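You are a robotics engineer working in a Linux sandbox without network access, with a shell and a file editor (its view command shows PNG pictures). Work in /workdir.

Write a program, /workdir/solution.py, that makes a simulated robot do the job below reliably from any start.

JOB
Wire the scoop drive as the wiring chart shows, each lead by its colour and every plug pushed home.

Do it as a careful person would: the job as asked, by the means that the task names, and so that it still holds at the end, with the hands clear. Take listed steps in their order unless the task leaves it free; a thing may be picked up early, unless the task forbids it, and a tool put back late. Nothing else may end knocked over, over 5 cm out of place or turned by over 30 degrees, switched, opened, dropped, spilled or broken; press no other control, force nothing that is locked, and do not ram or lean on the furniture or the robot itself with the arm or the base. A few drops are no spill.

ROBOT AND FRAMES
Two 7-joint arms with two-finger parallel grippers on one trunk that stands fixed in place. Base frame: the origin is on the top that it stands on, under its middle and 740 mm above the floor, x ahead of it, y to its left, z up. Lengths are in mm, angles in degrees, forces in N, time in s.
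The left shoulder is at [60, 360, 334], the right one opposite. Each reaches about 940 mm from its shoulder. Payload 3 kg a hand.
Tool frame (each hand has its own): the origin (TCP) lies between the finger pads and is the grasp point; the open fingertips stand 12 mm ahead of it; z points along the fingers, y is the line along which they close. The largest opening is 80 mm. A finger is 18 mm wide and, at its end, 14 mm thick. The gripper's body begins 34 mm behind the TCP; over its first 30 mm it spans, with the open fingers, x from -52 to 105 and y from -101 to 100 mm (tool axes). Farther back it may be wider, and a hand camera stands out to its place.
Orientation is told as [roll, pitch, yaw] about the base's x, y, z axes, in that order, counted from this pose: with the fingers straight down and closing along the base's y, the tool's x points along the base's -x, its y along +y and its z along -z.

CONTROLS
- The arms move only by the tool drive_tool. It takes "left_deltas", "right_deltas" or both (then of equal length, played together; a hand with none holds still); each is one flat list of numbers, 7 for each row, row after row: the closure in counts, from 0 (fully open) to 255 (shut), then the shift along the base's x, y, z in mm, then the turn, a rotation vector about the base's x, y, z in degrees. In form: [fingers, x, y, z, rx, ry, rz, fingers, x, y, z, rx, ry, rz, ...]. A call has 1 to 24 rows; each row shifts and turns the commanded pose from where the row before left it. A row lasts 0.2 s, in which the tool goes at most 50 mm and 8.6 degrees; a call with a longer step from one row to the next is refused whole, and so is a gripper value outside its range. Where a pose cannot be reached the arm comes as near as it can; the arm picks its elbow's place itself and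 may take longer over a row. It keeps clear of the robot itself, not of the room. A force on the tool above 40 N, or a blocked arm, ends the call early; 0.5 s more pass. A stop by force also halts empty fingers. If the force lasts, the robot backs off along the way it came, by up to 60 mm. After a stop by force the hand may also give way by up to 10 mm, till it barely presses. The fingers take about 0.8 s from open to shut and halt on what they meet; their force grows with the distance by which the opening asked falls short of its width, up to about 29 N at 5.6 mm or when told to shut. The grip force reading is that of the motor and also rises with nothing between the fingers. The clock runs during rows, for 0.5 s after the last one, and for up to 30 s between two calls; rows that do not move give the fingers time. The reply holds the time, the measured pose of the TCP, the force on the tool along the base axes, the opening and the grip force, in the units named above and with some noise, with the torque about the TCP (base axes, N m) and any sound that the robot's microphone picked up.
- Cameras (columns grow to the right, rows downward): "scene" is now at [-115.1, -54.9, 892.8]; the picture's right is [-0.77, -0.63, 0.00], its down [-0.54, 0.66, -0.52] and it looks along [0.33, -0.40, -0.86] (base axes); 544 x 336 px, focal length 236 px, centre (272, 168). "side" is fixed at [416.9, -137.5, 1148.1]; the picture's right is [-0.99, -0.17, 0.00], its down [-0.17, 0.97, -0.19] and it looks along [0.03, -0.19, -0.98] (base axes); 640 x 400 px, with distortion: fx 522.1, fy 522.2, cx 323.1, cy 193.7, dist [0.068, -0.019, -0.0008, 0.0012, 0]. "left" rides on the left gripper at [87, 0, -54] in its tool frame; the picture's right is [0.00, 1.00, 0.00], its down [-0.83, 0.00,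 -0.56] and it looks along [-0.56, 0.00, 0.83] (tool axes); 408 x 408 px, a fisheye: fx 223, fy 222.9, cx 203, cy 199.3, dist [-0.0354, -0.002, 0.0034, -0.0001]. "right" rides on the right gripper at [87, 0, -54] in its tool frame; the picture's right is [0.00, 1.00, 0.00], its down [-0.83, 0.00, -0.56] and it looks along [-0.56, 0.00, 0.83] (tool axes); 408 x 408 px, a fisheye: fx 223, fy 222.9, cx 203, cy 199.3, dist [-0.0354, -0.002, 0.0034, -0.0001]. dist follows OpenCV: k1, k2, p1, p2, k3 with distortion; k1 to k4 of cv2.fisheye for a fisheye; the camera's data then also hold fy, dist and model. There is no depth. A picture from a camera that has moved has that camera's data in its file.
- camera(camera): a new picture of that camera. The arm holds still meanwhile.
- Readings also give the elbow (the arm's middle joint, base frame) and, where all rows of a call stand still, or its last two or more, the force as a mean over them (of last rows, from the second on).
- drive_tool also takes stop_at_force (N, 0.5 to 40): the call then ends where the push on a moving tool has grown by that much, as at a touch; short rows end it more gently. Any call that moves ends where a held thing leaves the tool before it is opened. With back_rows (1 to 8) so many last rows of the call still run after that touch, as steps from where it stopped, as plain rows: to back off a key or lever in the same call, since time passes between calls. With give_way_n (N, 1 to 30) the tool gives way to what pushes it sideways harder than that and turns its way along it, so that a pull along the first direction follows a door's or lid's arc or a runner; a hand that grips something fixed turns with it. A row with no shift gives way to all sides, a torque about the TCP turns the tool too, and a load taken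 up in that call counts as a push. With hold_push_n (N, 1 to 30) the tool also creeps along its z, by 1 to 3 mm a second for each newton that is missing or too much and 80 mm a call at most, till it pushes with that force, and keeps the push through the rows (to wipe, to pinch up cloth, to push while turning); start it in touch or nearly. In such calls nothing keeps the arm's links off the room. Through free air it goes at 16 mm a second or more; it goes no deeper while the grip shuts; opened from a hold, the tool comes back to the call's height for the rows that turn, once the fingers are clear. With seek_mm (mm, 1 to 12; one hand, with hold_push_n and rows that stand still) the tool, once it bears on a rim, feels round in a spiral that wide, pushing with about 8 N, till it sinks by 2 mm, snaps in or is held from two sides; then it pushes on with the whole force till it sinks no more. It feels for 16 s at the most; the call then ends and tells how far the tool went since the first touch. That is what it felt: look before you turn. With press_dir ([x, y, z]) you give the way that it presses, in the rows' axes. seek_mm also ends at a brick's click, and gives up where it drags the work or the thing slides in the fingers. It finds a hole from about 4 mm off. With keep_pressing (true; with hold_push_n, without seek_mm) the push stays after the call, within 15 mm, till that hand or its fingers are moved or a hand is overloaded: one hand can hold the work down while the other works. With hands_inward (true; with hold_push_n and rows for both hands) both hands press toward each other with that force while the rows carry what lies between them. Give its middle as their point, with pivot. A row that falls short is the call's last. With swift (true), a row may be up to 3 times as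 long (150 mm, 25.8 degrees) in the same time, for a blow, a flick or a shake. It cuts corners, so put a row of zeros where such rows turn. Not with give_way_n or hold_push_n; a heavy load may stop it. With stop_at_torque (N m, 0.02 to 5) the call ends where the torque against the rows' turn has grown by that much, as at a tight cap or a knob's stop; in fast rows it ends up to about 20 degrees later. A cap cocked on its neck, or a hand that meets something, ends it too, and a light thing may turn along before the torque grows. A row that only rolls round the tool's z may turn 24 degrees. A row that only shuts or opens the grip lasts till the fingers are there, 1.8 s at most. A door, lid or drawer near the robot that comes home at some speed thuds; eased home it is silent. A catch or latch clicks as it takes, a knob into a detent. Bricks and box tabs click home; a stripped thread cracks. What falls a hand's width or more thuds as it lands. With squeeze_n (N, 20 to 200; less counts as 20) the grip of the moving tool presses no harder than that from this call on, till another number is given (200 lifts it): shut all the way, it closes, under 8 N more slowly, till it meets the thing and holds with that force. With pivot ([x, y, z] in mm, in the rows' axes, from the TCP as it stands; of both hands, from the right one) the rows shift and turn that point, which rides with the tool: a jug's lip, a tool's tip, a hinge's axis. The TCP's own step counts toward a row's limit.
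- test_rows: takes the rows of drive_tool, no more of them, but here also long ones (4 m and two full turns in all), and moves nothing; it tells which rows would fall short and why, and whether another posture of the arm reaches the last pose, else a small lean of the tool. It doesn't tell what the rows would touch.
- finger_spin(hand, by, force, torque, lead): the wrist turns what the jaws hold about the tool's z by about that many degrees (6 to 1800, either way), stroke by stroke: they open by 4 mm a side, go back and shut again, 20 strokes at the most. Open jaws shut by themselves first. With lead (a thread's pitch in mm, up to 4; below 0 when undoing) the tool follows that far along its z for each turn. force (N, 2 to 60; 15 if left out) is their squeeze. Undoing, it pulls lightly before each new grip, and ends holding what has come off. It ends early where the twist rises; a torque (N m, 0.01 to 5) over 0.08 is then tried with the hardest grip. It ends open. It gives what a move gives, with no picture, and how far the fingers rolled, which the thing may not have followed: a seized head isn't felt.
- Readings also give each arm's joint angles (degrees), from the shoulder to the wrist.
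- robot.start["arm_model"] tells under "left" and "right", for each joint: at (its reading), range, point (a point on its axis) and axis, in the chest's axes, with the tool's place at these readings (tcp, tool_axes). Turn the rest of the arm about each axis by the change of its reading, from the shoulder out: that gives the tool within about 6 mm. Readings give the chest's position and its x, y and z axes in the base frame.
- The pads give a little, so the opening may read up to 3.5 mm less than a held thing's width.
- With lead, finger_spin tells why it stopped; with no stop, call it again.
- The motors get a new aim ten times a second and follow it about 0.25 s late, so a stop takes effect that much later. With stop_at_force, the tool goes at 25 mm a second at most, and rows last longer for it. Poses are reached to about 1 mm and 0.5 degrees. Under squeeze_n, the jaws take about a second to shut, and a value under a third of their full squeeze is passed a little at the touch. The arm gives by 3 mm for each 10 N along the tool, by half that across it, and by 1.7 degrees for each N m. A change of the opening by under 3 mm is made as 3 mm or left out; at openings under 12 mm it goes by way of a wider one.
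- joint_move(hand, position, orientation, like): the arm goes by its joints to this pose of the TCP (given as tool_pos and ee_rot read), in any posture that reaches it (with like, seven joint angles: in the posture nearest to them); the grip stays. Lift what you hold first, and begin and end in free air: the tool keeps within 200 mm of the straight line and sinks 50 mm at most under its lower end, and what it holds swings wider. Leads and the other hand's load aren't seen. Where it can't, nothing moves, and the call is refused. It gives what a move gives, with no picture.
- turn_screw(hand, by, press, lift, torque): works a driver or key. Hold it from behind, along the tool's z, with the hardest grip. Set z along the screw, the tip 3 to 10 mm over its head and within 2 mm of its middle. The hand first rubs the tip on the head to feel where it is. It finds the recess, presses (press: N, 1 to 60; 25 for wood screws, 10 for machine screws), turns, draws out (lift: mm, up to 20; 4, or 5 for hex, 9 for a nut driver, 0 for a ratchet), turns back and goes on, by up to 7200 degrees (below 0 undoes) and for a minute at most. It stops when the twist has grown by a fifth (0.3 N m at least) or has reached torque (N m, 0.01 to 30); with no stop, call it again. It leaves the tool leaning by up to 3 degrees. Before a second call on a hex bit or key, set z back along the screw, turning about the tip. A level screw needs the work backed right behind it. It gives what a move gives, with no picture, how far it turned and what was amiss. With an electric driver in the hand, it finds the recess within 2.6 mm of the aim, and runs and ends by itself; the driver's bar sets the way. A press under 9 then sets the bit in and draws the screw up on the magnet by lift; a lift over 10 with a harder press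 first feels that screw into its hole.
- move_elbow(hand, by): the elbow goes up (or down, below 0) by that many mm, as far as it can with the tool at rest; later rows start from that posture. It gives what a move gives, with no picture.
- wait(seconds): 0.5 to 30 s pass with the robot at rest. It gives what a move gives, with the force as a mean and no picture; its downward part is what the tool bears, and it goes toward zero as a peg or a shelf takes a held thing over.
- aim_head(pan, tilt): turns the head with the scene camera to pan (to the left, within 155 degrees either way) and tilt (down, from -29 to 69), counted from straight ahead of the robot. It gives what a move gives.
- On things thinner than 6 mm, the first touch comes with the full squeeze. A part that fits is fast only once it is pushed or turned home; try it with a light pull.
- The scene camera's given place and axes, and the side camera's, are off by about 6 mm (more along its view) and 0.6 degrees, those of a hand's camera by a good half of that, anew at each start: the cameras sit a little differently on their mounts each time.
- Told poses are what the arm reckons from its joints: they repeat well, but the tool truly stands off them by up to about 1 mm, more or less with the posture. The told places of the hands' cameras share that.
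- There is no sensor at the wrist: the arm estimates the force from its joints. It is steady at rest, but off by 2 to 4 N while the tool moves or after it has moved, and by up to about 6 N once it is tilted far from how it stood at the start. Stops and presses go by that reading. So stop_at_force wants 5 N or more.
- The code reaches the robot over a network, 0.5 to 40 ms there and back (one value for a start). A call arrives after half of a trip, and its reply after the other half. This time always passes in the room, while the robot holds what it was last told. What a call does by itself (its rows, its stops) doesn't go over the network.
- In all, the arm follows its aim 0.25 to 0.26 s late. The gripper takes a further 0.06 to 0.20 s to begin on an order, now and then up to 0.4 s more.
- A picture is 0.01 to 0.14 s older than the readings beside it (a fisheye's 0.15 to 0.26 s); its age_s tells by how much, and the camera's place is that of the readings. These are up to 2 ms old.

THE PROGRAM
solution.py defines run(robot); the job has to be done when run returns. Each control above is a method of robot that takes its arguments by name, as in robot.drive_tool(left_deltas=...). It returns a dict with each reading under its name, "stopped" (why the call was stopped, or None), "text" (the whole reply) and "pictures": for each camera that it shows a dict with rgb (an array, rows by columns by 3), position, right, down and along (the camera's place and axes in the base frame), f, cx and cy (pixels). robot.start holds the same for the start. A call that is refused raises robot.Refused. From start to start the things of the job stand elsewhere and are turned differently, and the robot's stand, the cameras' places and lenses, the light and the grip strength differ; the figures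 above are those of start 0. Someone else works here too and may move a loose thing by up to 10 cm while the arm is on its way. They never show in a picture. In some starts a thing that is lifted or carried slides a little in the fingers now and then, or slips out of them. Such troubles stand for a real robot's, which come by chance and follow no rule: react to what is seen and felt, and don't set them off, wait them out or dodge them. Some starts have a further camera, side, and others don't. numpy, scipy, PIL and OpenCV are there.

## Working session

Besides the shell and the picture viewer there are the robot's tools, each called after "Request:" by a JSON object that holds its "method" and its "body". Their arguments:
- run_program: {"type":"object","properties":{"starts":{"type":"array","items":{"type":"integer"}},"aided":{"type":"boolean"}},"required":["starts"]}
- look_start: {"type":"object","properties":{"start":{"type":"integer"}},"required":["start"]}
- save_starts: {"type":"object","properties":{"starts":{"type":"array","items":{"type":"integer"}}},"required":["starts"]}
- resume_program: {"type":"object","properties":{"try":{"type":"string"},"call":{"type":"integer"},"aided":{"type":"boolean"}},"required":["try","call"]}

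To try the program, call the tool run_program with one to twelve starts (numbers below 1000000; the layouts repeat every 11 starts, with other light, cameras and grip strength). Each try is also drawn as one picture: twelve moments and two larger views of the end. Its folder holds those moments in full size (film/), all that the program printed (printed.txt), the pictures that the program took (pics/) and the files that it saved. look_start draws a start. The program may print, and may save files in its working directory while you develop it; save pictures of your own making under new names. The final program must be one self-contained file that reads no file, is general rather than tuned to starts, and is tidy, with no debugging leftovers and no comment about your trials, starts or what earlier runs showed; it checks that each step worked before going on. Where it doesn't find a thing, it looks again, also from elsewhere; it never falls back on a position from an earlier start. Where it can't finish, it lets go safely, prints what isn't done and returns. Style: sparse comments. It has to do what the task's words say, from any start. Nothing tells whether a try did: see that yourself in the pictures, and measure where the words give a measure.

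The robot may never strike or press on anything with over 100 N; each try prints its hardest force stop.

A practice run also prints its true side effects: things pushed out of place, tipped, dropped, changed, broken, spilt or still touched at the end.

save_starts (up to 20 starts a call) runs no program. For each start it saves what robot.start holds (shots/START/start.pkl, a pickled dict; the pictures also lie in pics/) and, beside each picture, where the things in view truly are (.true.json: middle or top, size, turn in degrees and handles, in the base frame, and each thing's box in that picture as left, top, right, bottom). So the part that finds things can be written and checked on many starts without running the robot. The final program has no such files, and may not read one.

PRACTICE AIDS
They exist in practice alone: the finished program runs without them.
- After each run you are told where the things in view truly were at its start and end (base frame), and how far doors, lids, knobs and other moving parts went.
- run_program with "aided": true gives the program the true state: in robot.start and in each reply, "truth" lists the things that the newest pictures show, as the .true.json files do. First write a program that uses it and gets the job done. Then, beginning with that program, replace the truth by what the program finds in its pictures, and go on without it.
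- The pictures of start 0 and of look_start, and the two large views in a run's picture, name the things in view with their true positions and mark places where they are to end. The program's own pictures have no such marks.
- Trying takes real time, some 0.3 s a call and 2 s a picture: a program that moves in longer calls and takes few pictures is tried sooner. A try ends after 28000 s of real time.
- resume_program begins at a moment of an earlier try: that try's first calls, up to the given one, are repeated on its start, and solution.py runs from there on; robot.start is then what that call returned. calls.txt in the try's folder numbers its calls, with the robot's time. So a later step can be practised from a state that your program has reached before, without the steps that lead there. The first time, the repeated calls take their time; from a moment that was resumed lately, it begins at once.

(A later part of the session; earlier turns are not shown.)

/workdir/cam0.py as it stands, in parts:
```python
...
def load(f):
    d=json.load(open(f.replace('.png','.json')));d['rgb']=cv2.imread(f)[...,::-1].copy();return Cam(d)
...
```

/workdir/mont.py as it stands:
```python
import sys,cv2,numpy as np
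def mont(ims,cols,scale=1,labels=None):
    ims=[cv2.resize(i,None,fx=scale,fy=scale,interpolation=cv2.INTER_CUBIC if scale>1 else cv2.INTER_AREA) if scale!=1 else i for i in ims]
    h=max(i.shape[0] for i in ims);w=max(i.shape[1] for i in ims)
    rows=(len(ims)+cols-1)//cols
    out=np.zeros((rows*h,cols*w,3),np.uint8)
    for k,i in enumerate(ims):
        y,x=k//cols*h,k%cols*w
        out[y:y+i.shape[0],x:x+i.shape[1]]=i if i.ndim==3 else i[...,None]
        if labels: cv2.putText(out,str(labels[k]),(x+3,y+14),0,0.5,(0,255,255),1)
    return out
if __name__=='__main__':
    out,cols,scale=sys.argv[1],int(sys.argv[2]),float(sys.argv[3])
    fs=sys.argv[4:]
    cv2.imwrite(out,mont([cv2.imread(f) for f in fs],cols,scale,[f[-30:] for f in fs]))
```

View /workdir/v/a.png

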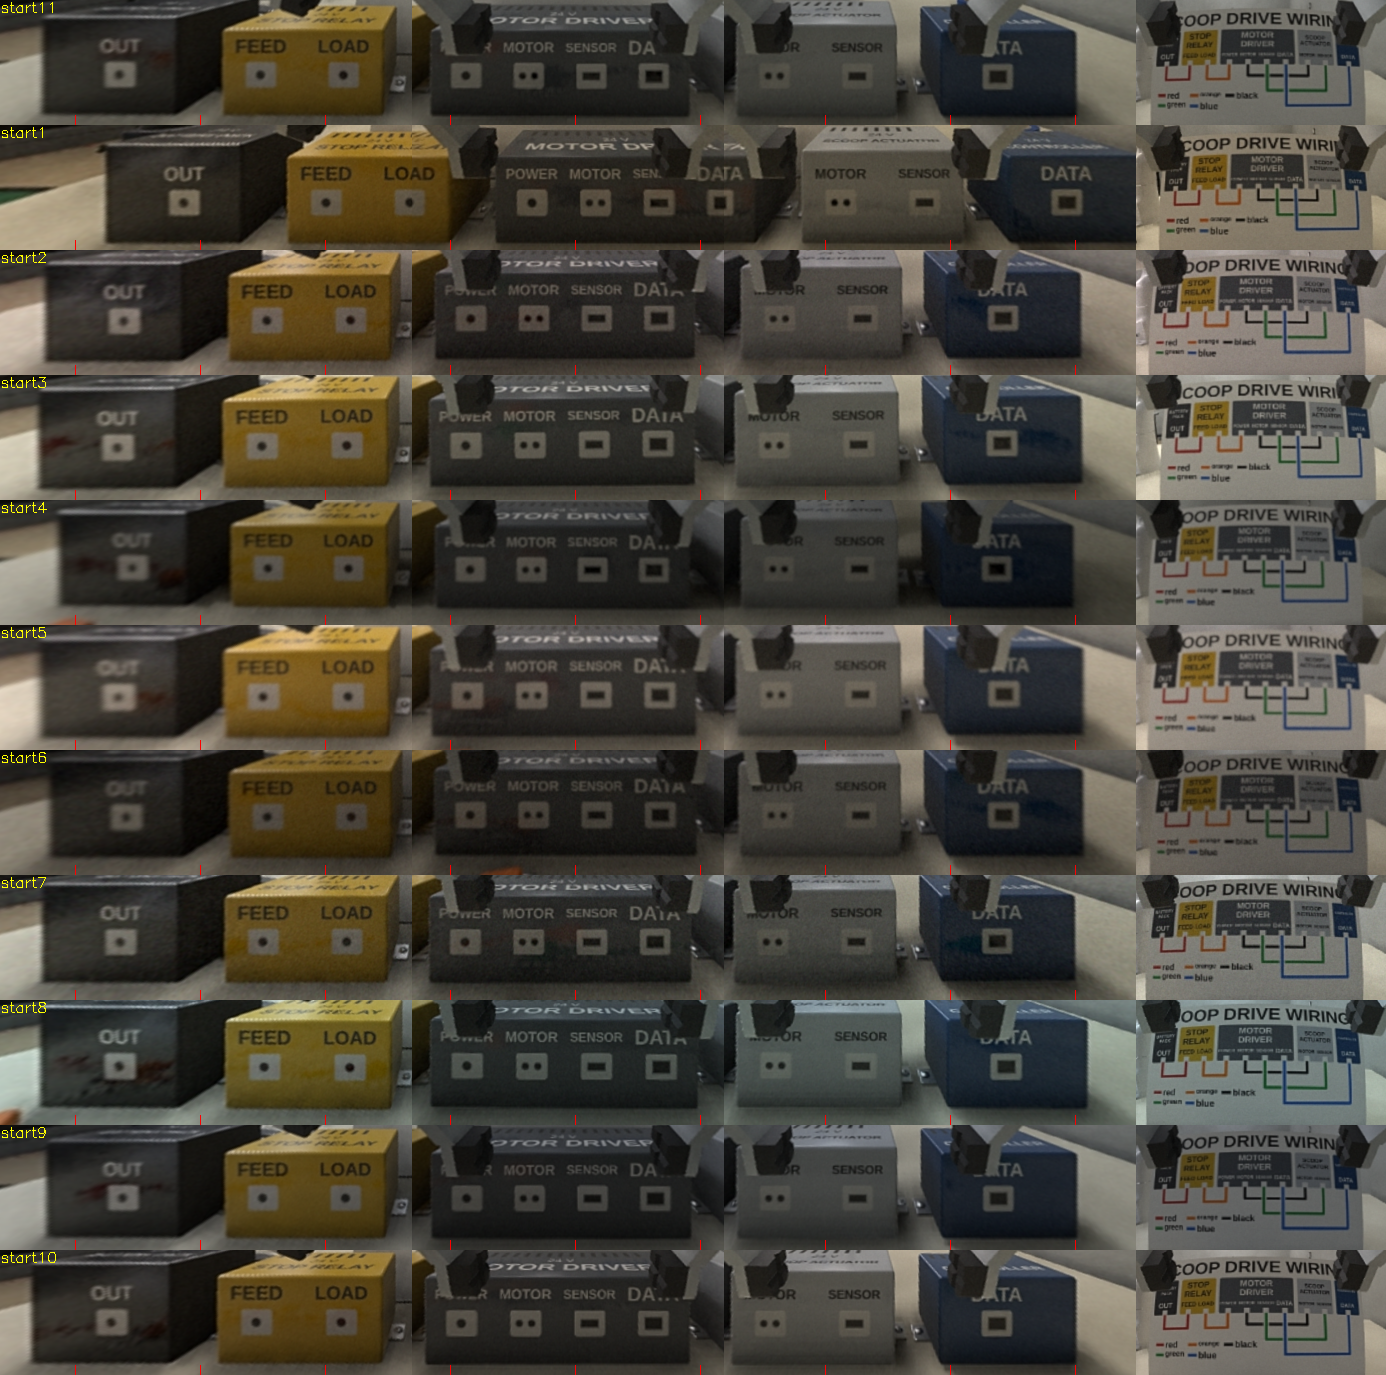

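```bash
cd /workdir
mkdir -p src; cat > src/a_cam.py <<'E'
"""Wire the scoop drive: find the sockets, read the chart, plug in both ends of every lead."""
from dataclasses import dataclass, field

import cv2
import numpy as np
from scipy import ndimage
from scipy.optimize import least_squares
from scipy.spatial.transform import Rotation

UP = np.array([0.0, 0.0, 1.0])
TOOL_DOWN = np.diag([-1.0, 1.0, -1.0])


def turn(axes, angles):
    return Rotation.from_euler(axes, angles, degrees=True).as_matrix()


def heading(yaw):
    return np.array([np.cos(np.radians(yaw)), np.sin(np.radians(yaw)), 0.0])


def bearing(vector):
    return float(np.degrees(np.arctan2(vector[1], vector[0])))


def wrap(angle, middle=0.0):
    return (angle - middle + 180.0) % 360.0 - 180.0 + middle


def frame(yaw, pitch=0.0, roll=0.0):
    """Axes ahead, left and up of a thing that points along yaw, nose raised by pitch."""
    return turn("z", yaw) @ turn("x", roll) @ turn("y", -pitch)


def box(xs, ys, zs):
    return np.array([[x, y, z] for x in xs for y in ys for z in zs], float)


def sample(image, uv, border=cv2.BORDER_REPLICATE):
    uv = np.asarray(uv, np.float32)
    return cv2.remap(image, uv[..., 0], uv[..., 1], cv2.INTER_LINEAR, borderMode=border)


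def blur(image, sigma):
    return cv2.GaussianBlur(image, (0, 0), sigma)


# ---------------------------------------------------------------- hand cameras

PAD_HALF_WIDTH, PAD_TIP, PAD_ROOT, PAD_THICKNESS = 9.0, 12.0, -2.0, 8.0


class View:
    """A fisheye picture of a hand camera; mount is its offset and twist in the tool frame."""

    def __init__(self, picture, tcp, axes, opening, mount):
        self.rgb = picture["rgb"].astype(np.float32)
        self.tcp, self.axes, self.opening, self.mount = np.array(tcp), axes, opening, mount
        self.told_place = np.array(picture["position"], float)
        self.told_axes = np.array([picture["right"], picture["down"], picture["along"]]).T
        self.focal = np.array([picture["f"], picture.get("fy", picture["f"])])
        self.centre = np.array([picture["cx"], picture["cy"]])
        self.dist = np.array(picture["dist"], float)

    @property
    def place(self):
        return self.told_place + self.axes @ self.mount[:3]

    def project(self, points):
        twist = Rotation.from_rotvec(self.axes @ self.mount[3:], degrees=True).as_matrix()
        q = (np.asarray(points, float) - self.place) @ (twist @ self.told_axes)
        r = np.hypot(q[..., 0], q[..., 1]) + 1e-9
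        angle = np.minimum(np.arctan2(r, q[..., 2]), 1.6)
        bent = angle * np.polyval(np.r_[self.dist[::-1], 1.0], angle * angle)
        return q[..., :2] * (bent / r)[..., None] * self.focal + self.centre

    def project_tool(self, points):
        return self.project(self.tcp + np.asarray(points, float) @ self.axes.T)

    def free(self, margin=2):
        """Pixels that show the room, not the lens rim, the hand or its fingers."""
        mask = np.zeros(self.rgb.shape[:2], np.uint8)
        cv2.circle(mask, tuple(np.round(self.centre).astype(int)), int(1.03 * self.focal[0]), 1, -1)
        rim = self.project_tool([[19.0, y, -33.0] for y in np.linspace(-110, 110, 23)])
        parts = [np.vstack([rim, [[rim[-1, 0], 1000], [rim[0, 0], 1000]]])]
        for side in (-1, 1):
            inner = self.opening / 2
            pad = box((-9, 9), (side * inner, side * (inner + 13)), (PAD_ROOT, PAD_TIP))
            neck = np.vstack([box((-10, 10), (side * (inner + 6), side * (inner + 13)), (-1,)),
                              box((-11, 11), (side * (inner + 12), side * (inner + 27)), (-22, -36))])
            parts += [cv2.convexHull(self.project_tool(p).astype(np.float32))[:, 0] for p in (pad, neck)]
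        for part in parts:
            cv2.fillPoly(mask, [np.round(part * 8).astype(np.int32)], 0, shift=3)
        return cv2.erode(mask, np.ones((2 * margin + 1,) * 2, np.uint8)).astype(np.float32)


def pad_edges(opening):
    """Points on the pads' tip and back edges, each with a neighbour on its bright side."""
    points, outside = [], []
    for side in (-1, 1):
        for t in np.linspace(0.25, 0.75, 5):
            points.append([PAD_HALF_WIDTH, side * (opening / 2 + t * PAD_THICKNESS), PAD_TIP])
            outside.append([0, 0, 0.5])
            points.append([PAD_HALF_WIDTH, side * (opening / 2 + PAD_THICKNESS),
                           PAD_ROOT + t * (PAD_TIP - PAD_ROOT)])
            outside.append([0, side * 0.5, 0])
    return np.array(points), np.array(points) + outside


def find_pad_edges(views):
    """Measure the pads' edges; gives a function for their misfit under the present mount."""
    mount = views[0].mount
    seen = [(v, np.log(blur(v.rgb.mean(2), 0.6) + 8), *pad_edges(v.opening)) for v in views]
    grid = box(*[np.arange(-12, 12.1, 0.75)] * 3)[:, None]
    contrast = sum((sample(grey, v.project_tool(2 * out - on - grid)[:30000])
                    - sample(grey, v.project_tool(3 * on - 2 * out - grid)[:30000])).clip(-0.6, 0.6).sum(1)
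                   for v, grey, on, out in seen)
    mount[:3] += grid[np.argmax(contrast), 0]
    steps = np.linspace(-3.5, 3.5, 29)
    edges = []
    for view, _, on, out in seen:
        uv = view.project_tool(on)
        normal = view.project_tool(out) - uv
        normal /= np.linalg.norm(normal, axis=1, keepdims=True)
        profile = sample(blur(view.rgb.mean(2), 0.7), uv[:, None] + steps[:, None] * normal[:, None])
        rise = np.gradient(profile, axis=1)
        weight = (rise - 0.5 * rise.max(1, keepdims=True)).clip(0) + 1e-9
        shift = (weight * steps).sum(1) / weight.sum(1)
        edges.append((view, on, uv + shift[:, None] * normal, normal))
    return lambda: np.concatenate([((v.project_tool(on) - uv) * n).sum(1) for v, on, uv, n in edges])


def mount_prior(mount):
    return mount / np.array([4.0, 4.0, 4.0, 0.3, 0.3, 0.3])


def calibrate(views):
    """Set the camera's mount so that it sees the finger pads where they are."""
    mount = views[0].mount
    pad_misfit = find_pad_edges(views)

    def misfit(guess):
        mount[:] = guess
        return np.r_[pad_misfit() / 0.4, mount_prior(guess)]

    mount[:] = least_squares(misfit, mount.copy(), loss="soft_l1").x
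    return pad_misfit
E
sed -i 's/\[:30000\]//g; s/np.arange(-12, 12.1, 0.75)/np.arange(-11.25, 11.3, 0.75)/' src/a_cam.py
cat > dev.py <<'E'
import glob,pickle,numpy as np,cv2
from mont import mont
np.set_printoptions(precision=2,suppress=True,linewidth=170)
for f in sorted(glob.glob('/workdir/src/[a-z]_*.py')): exec(compile(open(f).read(),f,'exec'))
RUNS=['runs/009_start11','runs/009_start1','runs/007_start2']+[f'runs/009_start{i}' for i in range(3,11)]
def loadrun(r):
    D=pickle.load(open(r+'/data.pkl','rb'));m={'left':np.zeros(6),'right':np.zeros(6)};V={}
    for d in D:
        v=View(d['pic'],d['pos'],turn('xyz',d['rot'])@TOOL_DOWN,d['opening'],m[d['hand']]);v.truth=d['truth']
        V.setdefault(d['hand'][0]+':'+d['tag'],[]).append(v)
    return V,m
def bgr(v): return np.ascontiguousarray(v.rgb[...,::-1]).astype(np.uint8)
E
cat > t.py <<'E'
from dev import *
import time
ims=[]
for r in RUNS:
    V,m=loadrun(r)
    for h in 'rl':
        vs=V[h+':c80']+V[h+':c20'];t=time.time()
        f=calibrate(vs);e=f().reshape(2,2,5,2)
        print(r[9:],h,vs[0].mount,'rms %.2f'%np.sqrt(np.mean(e**2)),np.median(e,2).ravel(),'%.1f'%(time.time()-t))
        if r in RUNS[:3]:
          for v in vs:
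            im=bgr(v);im[v.free(0)==0]//=np.array([1,2,1],np.uint8);ims.append(im[200:])
cv2.imwrite('v/a.png',mont(ims,4))
E
python3 t.py
```

```text
start11 r [-4.44 -2.42  0.93  0.24  0.   -0.06] rms 0.94 [-0.21  0.2  -0.18  0.1   0.16 -2.35  0.23 -1.08] 0.9
start11 l [ 5.6  -1.62  0.22  0.22 -0.   -0.09] rms 0.89 [ 0.25  0.26  0.38  0.29 -0.32 -1.88 -0.3  -1.36] 0.8
start1 r [-2.51  0.26  0.2   0.08  0.01  0.02] rms 0.80 [-0.02  0.34  0.06  0.2   0.05 -1.82 -0.08 -1.18] 0.6
start1 l [-2.04 -1.1  -0.61  0.07 -0.   -0.12] rms 0.76 [-0.15  0.19 -0.24  0.21  0.05 -1.08  0.29 -1.73] 0.7
start2 r [-2.01  1.65  6.06  0.04  0.01 -0.07] rms 0.87 [ 0.06  0.24  0.11  0.24 -0.07 -1.72 -0.12 -1.55] 0.6
start2 l [ 2.58  3.87 -2.3   0.01 -0.01 -0.14] rms 0.80 [ 0.16  0.24  0.04  0.26 -0.25 -1.61 -0.   -1.33] 0.5
start3 r [-1.63 -0.78  6.5  -0.08  0.03  0.44] rms 0.85 [-0.14  0.23 -0.01  0.14  0.32 -2.05 -0.13 -0.96] 0.6
start3 l [-2.34 -3.51 11.08  0.33  0.03 -0.13] rms 0.97 [-0.02  0.21  0.    0.25 -0.09 -1.7   0.   -1.96] 0.5
start4 r [ 1.39 -1.13  1.47  0.09  0.03 -0.02] rms 1.08 [-1.45  0.31 -0.02  0.19  0.08 -1.5   0.03 -1.91] 0.6
start4 l [-5.55  0.55  3.14  0.12  0.02 -0.2 ] rms 0.70 [-0.33  0.15 -0.26  0.11  0.24 -1.15  0.23 -1.48] 0.7
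start5 r [-5.66  0.08  7.15 -0.06  0.03  0.04] rms 0.77 [-0.13  0.19 -0.16  0.23  0.15 -1.48  0.14 -1.47] 0.7
start5 l [-5.47 -0.99 10.98 -0.17  0.03  0.09] rms 0.89 [-0.14  0.2  -0.26  0.18  0.16 -1.18  0.21 -2.12] 0.7
start6 r [-3.12  0.8  10.53 -0.12 -0.02  0.04] rms 0.97 [ 0.19  0.33  0.22  0.29 -0.09 -1.37 -0.28 -2.31] 0.7
start6 l [-2.44  0.16  5.46  0.32  0.05 -0.32] rms 0.94 [-0.54  0.12 -0.38  0.17  0.34 -1.44  0.42 -2.04] 0.7
start7 r [-2.54 -1.49  8.49 -0.1   0.01  0.14] rms 0.89 [ 0.04  0.24  0.    0.24  0.02 -1.45 -0.18 -1.99] 0.8
start7 l [-1.39 -0.74  3.97 -0.01 -0.02  0.1 ] rms 1.02 [ 0.66  0.35  0.63  0.27 -0.6  -2.32 -0.54 -1.06] 0.8
start8 r [-6.44  1.34 11.74  0.23  0.01 -0.08] rms 1.08 [-0.03  0.28  0.2   0.26  0.07 -2.26 -0.33 -2.1 ] 0.8
start8 l [-1.35  3.46  4.49 -0.15  0.02 -0.01] rms 0.82 [-0.01  0.27 -0.04  0.24 -0.02 -1.38  0.07 -1.78] 0.7
start9 r [-3.56 -1.49  2.91 -0.07  0.    0.04] rms 0.92 [-0.04  0.23 -0.    0.23  0.03 -1.21  0.12 -2.01] 0.8
start9 l [-3.37  4.12  2.88 -0.28  0.04  0.04] rms 0.95 [-0.22  0.16 -0.49  0.12  0.12 -1.86  0.67 -1.68] 0.7
start10 r [-5.52 -3.14  5.13  0.    0.03  0.07] rms 0.85 [-0.36  0.18 -0.35  0.15  0.39 -1.39  0.27 -1.83] 0.9
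start10 l [ 1.36  2.03  4.13 -0.26  0.    0.07] rms 0.96 [ 0.28  0.27  0.15  0.28 -0.27 -2.24 -0.07 -1.49] 0.8
```

View /workdir/v/a.png

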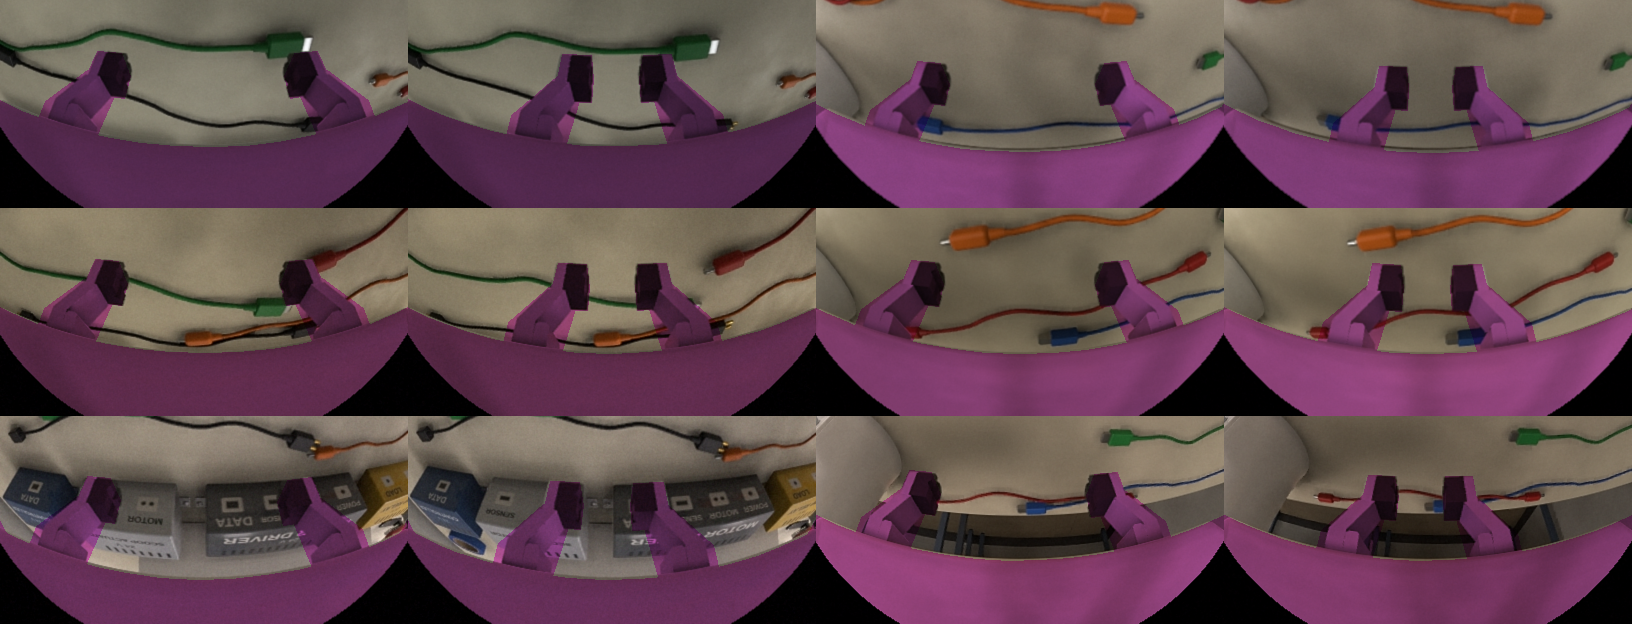

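```bash
cd /workdir && ls && cat src/a_cam.py && cat dev.py
```

```text
cam0.py
collect.py
dev.py
kin0.py
lib0.py
m180.py
mont.py
pics
runs
shots
solution.py
src
start0
t.py
tr.py
v
"""Wire the scoop drive: find the sockets, read the chart, plug in both ends of every lead."""
from dataclasses import dataclass, field

import cv2
import numpy as np
from scipy import ndimage
from scipy.optimize import least_squares
from scipy.spatial.transform import Rotation

UP = np.array([0.0, 0.0, 1.0])
TOOL_DOWN = np.diag([-1.0, 1.0, -1.0])


def turn(axes, angles):
    return Rotation.from_euler(axes, angles, degrees=True).as_matrix()


def heading(yaw):
    return np.array([np.cos(np.radians(yaw)), np.sin(np.radians(yaw)), 0.0])


def bearing(vector):
    return float(np.degrees(np.arctan2(vector[1], vector[0])))


def wrap(angle, middle=0.0):
    return (angle - middle + 180.0) % 360.0 - 180.0 + middle


def frame(yaw, pitch=0.0, roll=0.0):
    """Axes ahead, left and up of a thing that points along yaw, nose raised by pitch."""
    return turn("z", yaw) @ turn("x", roll) @ turn("y", -pitch)


def box(xs, ys, zs):
    return np.array([[x, y, z] for x in xs for y in ys for z in zs], float)


def sample(image, uv, border=cv2.BORDER_REPLICATE):
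    uv = np.asarray(uv, np.float32)
    return cv2.remap(image, uv[..., 0], uv[..., 1], cv2.INTER_LINEAR, borderMode=border)


def blur(image, sigma):
    return cv2.GaussianBlur(image, (0, 0), sigma)


# ---------------------------------------------------------------- hand cameras

PAD_HALF_WIDTH, PAD_TIP, PAD_ROOT, PAD_THICKNESS = 9.0, 12.0, -2.0, 8.0


class View:
    """A fisheye picture of a hand camera; mount is its offset and twist in the tool frame."""

    def __init__(self, picture, tcp, axes, opening, mount):
        self.rgb = picture["rgb"].astype(np.float32)
        self.tcp, self.axes, self.opening, self.mount = np.array(tcp), axes, opening, mount
        self.told_place = np.array(picture["position"], float)
        self.told_axes = np.array([picture["right"], picture["down"], picture["along"]]).T
        self.focal = np.array([picture["f"], picture.get("fy", picture["f"])])
        self.centre = np.array([picture["cx"], picture["cy"]])
        self.dist = np.array(picture["dist"], float)

    @property
    def place(self):
        return self.told_place + self.axes @ self.mount[:3]

    def project(self, points):
        twist = Rotation.from_rotvec(self.axes @ self.mount[3:], degrees=True).as_matrix()
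        q = (np.asarray(points, float) - self.place) @ (twist @ self.told_axes)
        r = np.hypot(q[..., 0], q[..., 1]) + 1e-9
        angle = np.minimum(np.arctan2(r, q[..., 2]), 1.6)
        bent = angle * np.polyval(np.r_[self.dist[::-1], 1.0], angle * angle)
        return q[..., :2] * (bent / r)[..., None] * self.focal + self.centre

    def project_tool(self, points):
        return self.project(self.tcp + np.asarray(points, float) @ self.axes.T)

    def free(self, margin=2):
        """Pixels that show the room, not the lens rim, the hand or its fingers."""
        mask = np.zeros(self.rgb.shape[:2], np.uint8)
        cv2.circle(mask, tuple(np.round(self.centre).astype(int)), int(1.03 * self.focal[0]), 1, -1)
        rim = self.project_tool([[19.0, y, -33.0] for y in np.linspace(-110, 110, 23)])
        parts = [np.vstack([rim, [[rim[-1, 0], 1000], [rim[0, 0], 1000]]])]
        for side in (-1, 1):
            inner = self.opening / 2
            pad = box((-9, 9), (side * inner, side * (inner + 13)), (PAD_ROOT, PAD_TIP))
            neck = np.vstack([box((-10, 10), (side * (inner + 6), side * (inner + 13)), (-1,)),
                              box((-11, 11), (side * (inner + 12), side * (inner + 27)), (-22, -36))])
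            parts += [cv2.convexHull(self.project_tool(p).astype(np.float32))[:, 0] for p in (pad, neck)]
        for part in parts:
            cv2.fillPoly(mask, [np.round(part * 8).astype(np.int32)], 0, shift=3)
        return cv2.erode(mask, np.ones((2 * margin + 1,) * 2, np.uint8)).astype(np.float32)


def pad_edges(opening):
    """Points on the pads' tip and back edges, each with a neighbour on its bright side."""
    points, outside = [], []
    for side in (-1, 1):
        for t in np.linspace(0.25, 0.75, 5):
            points.append([PAD_HALF_WIDTH, side * (opening / 2 + t * PAD_THICKNESS), PAD_TIP])
            outside.append([0, 0, 0.5])
            points.append([PAD_HALF_WIDTH, side * (opening / 2 + PAD_THICKNESS),
                           PAD_ROOT + t * (PAD_TIP - PAD_ROOT)])
            outside.append([0, side * 0.5, 0])
    return np.array(points), np.array(points) + outside


def find_pad_edges(views):
    """Measure the pads' edges; gives a function for their misfit under the present mount."""
    mount = views[0].mount
    seen = [(v, np.log(blur(v.rgb.mean(2), 0.6) + 8), *pad_edges(v.opening)) for v in views]
    grid = box(*[np.arange(-11.25, 11.3, 0.75)] * 3)[:, None]
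    contrast = sum((sample(grey, v.project_tool(2 * out - on - grid))
                    - sample(grey, v.project_tool(3 * on - 2 * out - grid))).clip(-0.6, 0.6).sum(1)
                   for v, grey, on, out in seen)
    mount[:3] += grid[np.argmax(contrast), 0]
    steps = np.linspace(-3.5, 3.5, 29)
    edges = []
    for view, _, on, out in seen:
        uv = view.project_tool(on)
        normal = view.project_tool(out) - uv
        normal /= np.linalg.norm(normal, axis=1, keepdims=True)
        profile = sample(blur(view.rgb.mean(2), 0.7), uv[:, None] + steps[:, None] * normal[:, None])
        rise = np.gradient(profile, axis=1)
        weight = (rise - 0.5 * rise.max(1, keepdims=True)).clip(0) + 1e-9
        shift = (weight * steps).sum(1) / weight.sum(1)
        edges.append((view, on, uv + shift[:, None] * normal, normal))
    return lambda: np.concatenate([((v.project_tool(on) - uv) * n).sum(1) for v, on, uv, n in edges])


def mount_prior(mount):
    return mount / np.array([4.0, 4.0, 4.0, 0.3, 0.3, 0.3])


def calibrate(views):
    """Set the camera's mount so that it sees the finger pads where they are."""
    mount = views[0].mount
    pad_misfit = find_pad_edges(views)

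    def misfit(guess):
        mount[:] = guess
        return np.r_[pad_misfit() / 0.4, mount_prior(guess)]

    mount[:] = least_squares(misfit, mount.copy(), loss="soft_l1").x
    return pad_misfit
import glob,pickle,numpy as np,cv2
from mont import mont
np.set_printoptions(precision=2,suppress=True,linewidth=170)
for f in sorted(glob.glob('/workdir/src/[a-z]_*.py')): exec(compile(open(f).read(),f,'exec'))
RUNS=['runs/009_start11','runs/009_start1','runs/007_start2']+[f'runs/009_start{i}' for i in range(3,11)]
def loadrun(r):
    D=pickle.load(open(r+'/data.pkl','rb'));m={'left':np.zeros(6),'right':np.zeros(6)};V={}
    for d in D:
        v=View(d['pic'],d['pos'],turn('xyz',d['rot'])@TOOL_DOWN,d['opening'],m[d['hand']]);v.truth=d['truth']
        V.setdefault(d['hand'][0]+':'+d['tag'],[]).append(v)
    return V,m
def bgr(v): return np.ascontiguousarray(v.rgb[...,::-1]).astype(np.uint8)
```

```bash
cd /workdir && cat lib0.py && cat collect.py && cat kin0.py && cat tr.py && cat mont.py && ls runs shots
```

```text
import numpy as np, cv2, pickle
from scipy.spatial.transform import Rotation as Rot
R0=np.diag([-1.,1,-1])
def rpy(r,p,y): return Rot.from_euler('xyz',[r,p,y],degrees=True).as_matrix()@R0
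def tool(yaw,lean=0):
    return Rot.from_euler('z',yaw,degrees=True).as_matrix()@Rot.from_euler('y',-lean,degrees=True).as_matrix()@R0
class Arm:
    def __init__(s,robot,hand):
        s.r=robot;s.h=hand;s.g=0;s.upd(robot.start)
    def upd(s,o):
        s.o=o;s.p=np.array(o[s.h+'_tool_pos'],float);s.R=rpy(*o[s.h+'_ee_rot'])
    def go(s,p,R=None,g=None,step=45,still=0,**kw):
        R=s.R if R is None else R
        if g is not None: s.g=g
        d=np.array(p,float)-s.p; w=Rot.from_matrix(R@s.R.T).as_rotvec(degrees=True)
        n=int(max(1,np.ceil(np.linalg.norm(d)/step),np.ceil(np.linalg.norm(w)/8)))
        rows=[[s.g,*(d/n),*(w/n)]]*n+[[s.g,0,0,0,0,0,0]]*still
        while rows:
            o=s.r.drive_tool(**{s.h+'_deltas':[float(v) for r in rows[:24] for v in r]},**kw); rows=rows[24:]
            if o['stopped']: break
        s.upd(o)
        print(s.h,'go',np.round(p,1),'->',s.p,o[s.h+'_ee_rot'],o['stopped'],o[s.h+'_force'],o[s.h+'_opening'],o[s.h+'_joint angles'],list(o.get('pictures',{})))
        return o
def tp(o,name):
    t=o.get('truth',[]);t=t.get('things',[]) if isinstance(t,dict) else t
    return [([int(v) for v in x['centre']],x['yaw'],x['tilt'],x['foot_top_z']) for x in t if x['name']==name]
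def short(o):
    return ' | '.join(l for l in o['text'].split('\n') if not l.startswith(('chest','head','clock')) and 'elbow' not in l and 'allow' not in l)
exec(open('/workdir/lib0.py').read())
import sys
def run(robot):
    sys.stdout=open('log.txt','w')
    a=Arm(robot,'right');l=Arm(robot,'left')
    T=robot.start['truth'];face=[t for t in T if t['name']=='wiring chart'][0]['centre'][1]-183
    data=[]
    def pic(arm,tag):
        o=robot.camera(camera=arm.h);data.append(dict(tag=tag,hand=arm.h,pic=o['pictures'][arm.h],pos=arm.o[arm.h+'_tool_pos'],rot=arm.o[arm.h+'_ee_rot'],opening=arm.o[arm.h+'_opening'],truth=o['truth']))
    def Ry(t): return Rot.from_euler('y',t,degrees=True).as_matrix()
    l.go([l.p[0],l.p[1],440],tool(0,0));l.go([450,150,480],tool(0,0))
    a.go([550,-330,240],tool(90,-10),still=2);pic(a,'s1')
    a.go([780,-330,240],Ry(-5)@tool(90,-10),still=2);pic(a,'s2')
    a.go([370,-330,240],Ry(20)@tool(90,-10),still=2);pic(a,'s0')
    a.go([500,face-120,260],tool(90,35),still=2);pic(a,'chart')
    a.go([370,face-70,100],Ry(20)@tool(90,15),still=2);pic(a,'k0')
    a.go([500,face-70,100],tool(90,15),still=2);pic(a,'k1')
    a.go([740,face-70,100],tool(90,15),still=2);pic(a,'k2')
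    a.go([600,-340,60],tool(90,-10),still=2);pic(a,'c80')
    a.go([600,-340,60],tool(90,-10),g=180,still=6);pic(a,'c20')
    for t in T:
        if 'plug' in t['name']:
            c=np.array(t['centre']);yaw=t['yaw']+90
            if 420<c[0]<860 and t['name'][:3]!='red':
                a.go(a.p*[1,1,0]+[0,0,110],a.R,g=100)
                if abs(yaw-90)>45: a.go(a.p,tool(90,16))
                a.go(c*[1,1,0]+[0,0,75 if c[1]>face-130 else 55],tool(yaw,0),still=2);pic(a,'p '+t['name'])
    a.go(a.p*[1,1,0]+[0,0,200],a.R,g=0)
    a.go([450,-450,330],tool(45,0));a.go(a.p,tool(0,0))
    o=robot.joint_move(hand='right',position=[60,-760,400],orientation=[0,0,-90],like=[-90,-20,0,130,0,70,0]);a.upd(o)
    l.go([300,-60,420],tool(-60,0))
    l.go([280,-260,240],tool(-90,-10),still=2);pic(l,'ls')
    l.go([330,-270,60],tool(-90,-10),still=2);pic(l,'c80')
    l.go([330,-270,60],tool(-90,-10),g=180,still=6);pic(l,'c20')
    l.go([250,face-50,130],tool(-90,-10),still=2);pic(l,'ls0')
    pickle.dump(data,open('data.pkl','wb'));sys.stdout.flush()
import numpy as np,pickle
from scipy.spatial.transform import Rotation as Rot
from scipy.optimize import least_squares
def rotm(a,t):
    K=np.array([[0,-a[2],a[1]],[a[2],0,-a[0]],[-a[1],a[0],0]]);return np.eye(3)+np.sin(t)*K+(1-np.cos(t))*K@K
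class Kin:
    def __init__(s,st,h):
        m=st['arm_model'][h];c=np.array(st['chest position'])
        s.at=np.array(m['at']);s.rng=np.array(m['range']);s.pt=np.array(m['point'])+c;s.ax=np.array(m['axis']);s.ax/=np.linalg.norm(s.ax,axis=1)[:,None]
        s.tcp=np.array(m['tcp'])+c;s.R=Rot.from_matrix(np.array(m['tool_axes']).T).as_matrix()
    def fk(s,q):
        R=np.eye(3);t=np.zeros(3);P=[];A=[]
        for i in range(7):
            P.append(R@s.pt[i]+t);A.append(R@s.ax[i])
            Ri=rotm(s.ax[i],np.radians(q[i]-s.at[i]));t=t+R@(s.pt[i]-Ri@s.pt[i]);R=R@Ri
        return R@s.tcp+t,R@s.R,np.array(P),np.array(A)
    def ik(s,p,R,q0,margin=3):
        lo,hi=s.rng[:,0]+margin,s.rng[:,1]-margin
        def f(q):
            a,B,_,_=s.fk(q);return np.r_[a-p,200*Rot.from_matrix(B@R.T).as_rotvec()]
        def J(q):
            a,B,P,A=s.fk(q);return np.r_[np.cross(A,a-P).T,200*A.T]*np.pi/180
        r=least_squares(f,np.clip(q0,lo+.01,hi-.01),J,bounds=(lo,hi),max_nfev=60)
        return r.x,np.linalg.norm(r.fun)
import json,glob,sys
def truth(s):
    out={}
    for f in glob.glob(f'shots/{s}/pics/*.true.json'):
        for t in json.load(open(f))['things']:
            out[(t['name'],tuple(t.get('centre',[])))]=t
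    return [out[k] for k in sorted(out)]
if __name__=='__main__':
  for s in range(20):
    print('---',s)
    for t in truth(s):
        if 'lead' in t['name']: continue
        print(' ',t['name'],[int(v) for v in t['centre']],t.get('yaw'),t.get('tilt'),t.get('size') if s<3 or 'plug' not in t['name'] else t['size'][:2],end=';')
    print()
import sys,cv2,numpy as np
def mont(ims,cols,scale=1,labels=None):
    ims=[cv2.resize(i,None,fx=scale,fy=scale,interpolation=cv2.INTER_CUBIC if scale>1 else cv2.INTER_AREA) if scale!=1 else i for i in ims]
    h=max(i.shape[0] for i in ims);w=max(i.shape[1] for i in ims)
    rows=(len(ims)+cols-1)//cols
    out=np.zeros((rows*h,cols*w,3),np.uint8)
    for k,i in enumerate(ims):
        y,x=k//cols*h,k%cols*w
        out[y:y+i.shape[0],x:x+i.shape[1]]=i if i.ndim==3 else i[...,None]
        if labels: cv2.putText(out,str(labels[k]),(x+3,y+14),0,0.5,(0,255,255),1)
    return out
if __name__=='__main__':
    out,cols,scale=sys.argv[1],int(sys.argv[2]),float(sys.argv[3])
    fs=sys.argv[4:]
    cv2.imwrite(out,mont([cv2.imread(f) for f in fs],cols,scale,[f[-30:] for f in fs]))
runs:
002_start1
003_start0
004_start0
005_start0
006_start0
007_start2
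008_start2
009_start1
009_start10
009_start11
009_start3
009_start4
009_start5
009_start6
009_start7
009_start8
009_start9

shots:
0
1
10
11
12
13
14
15
16
17
18
19
2
3
4
5
6
7
8
9
```

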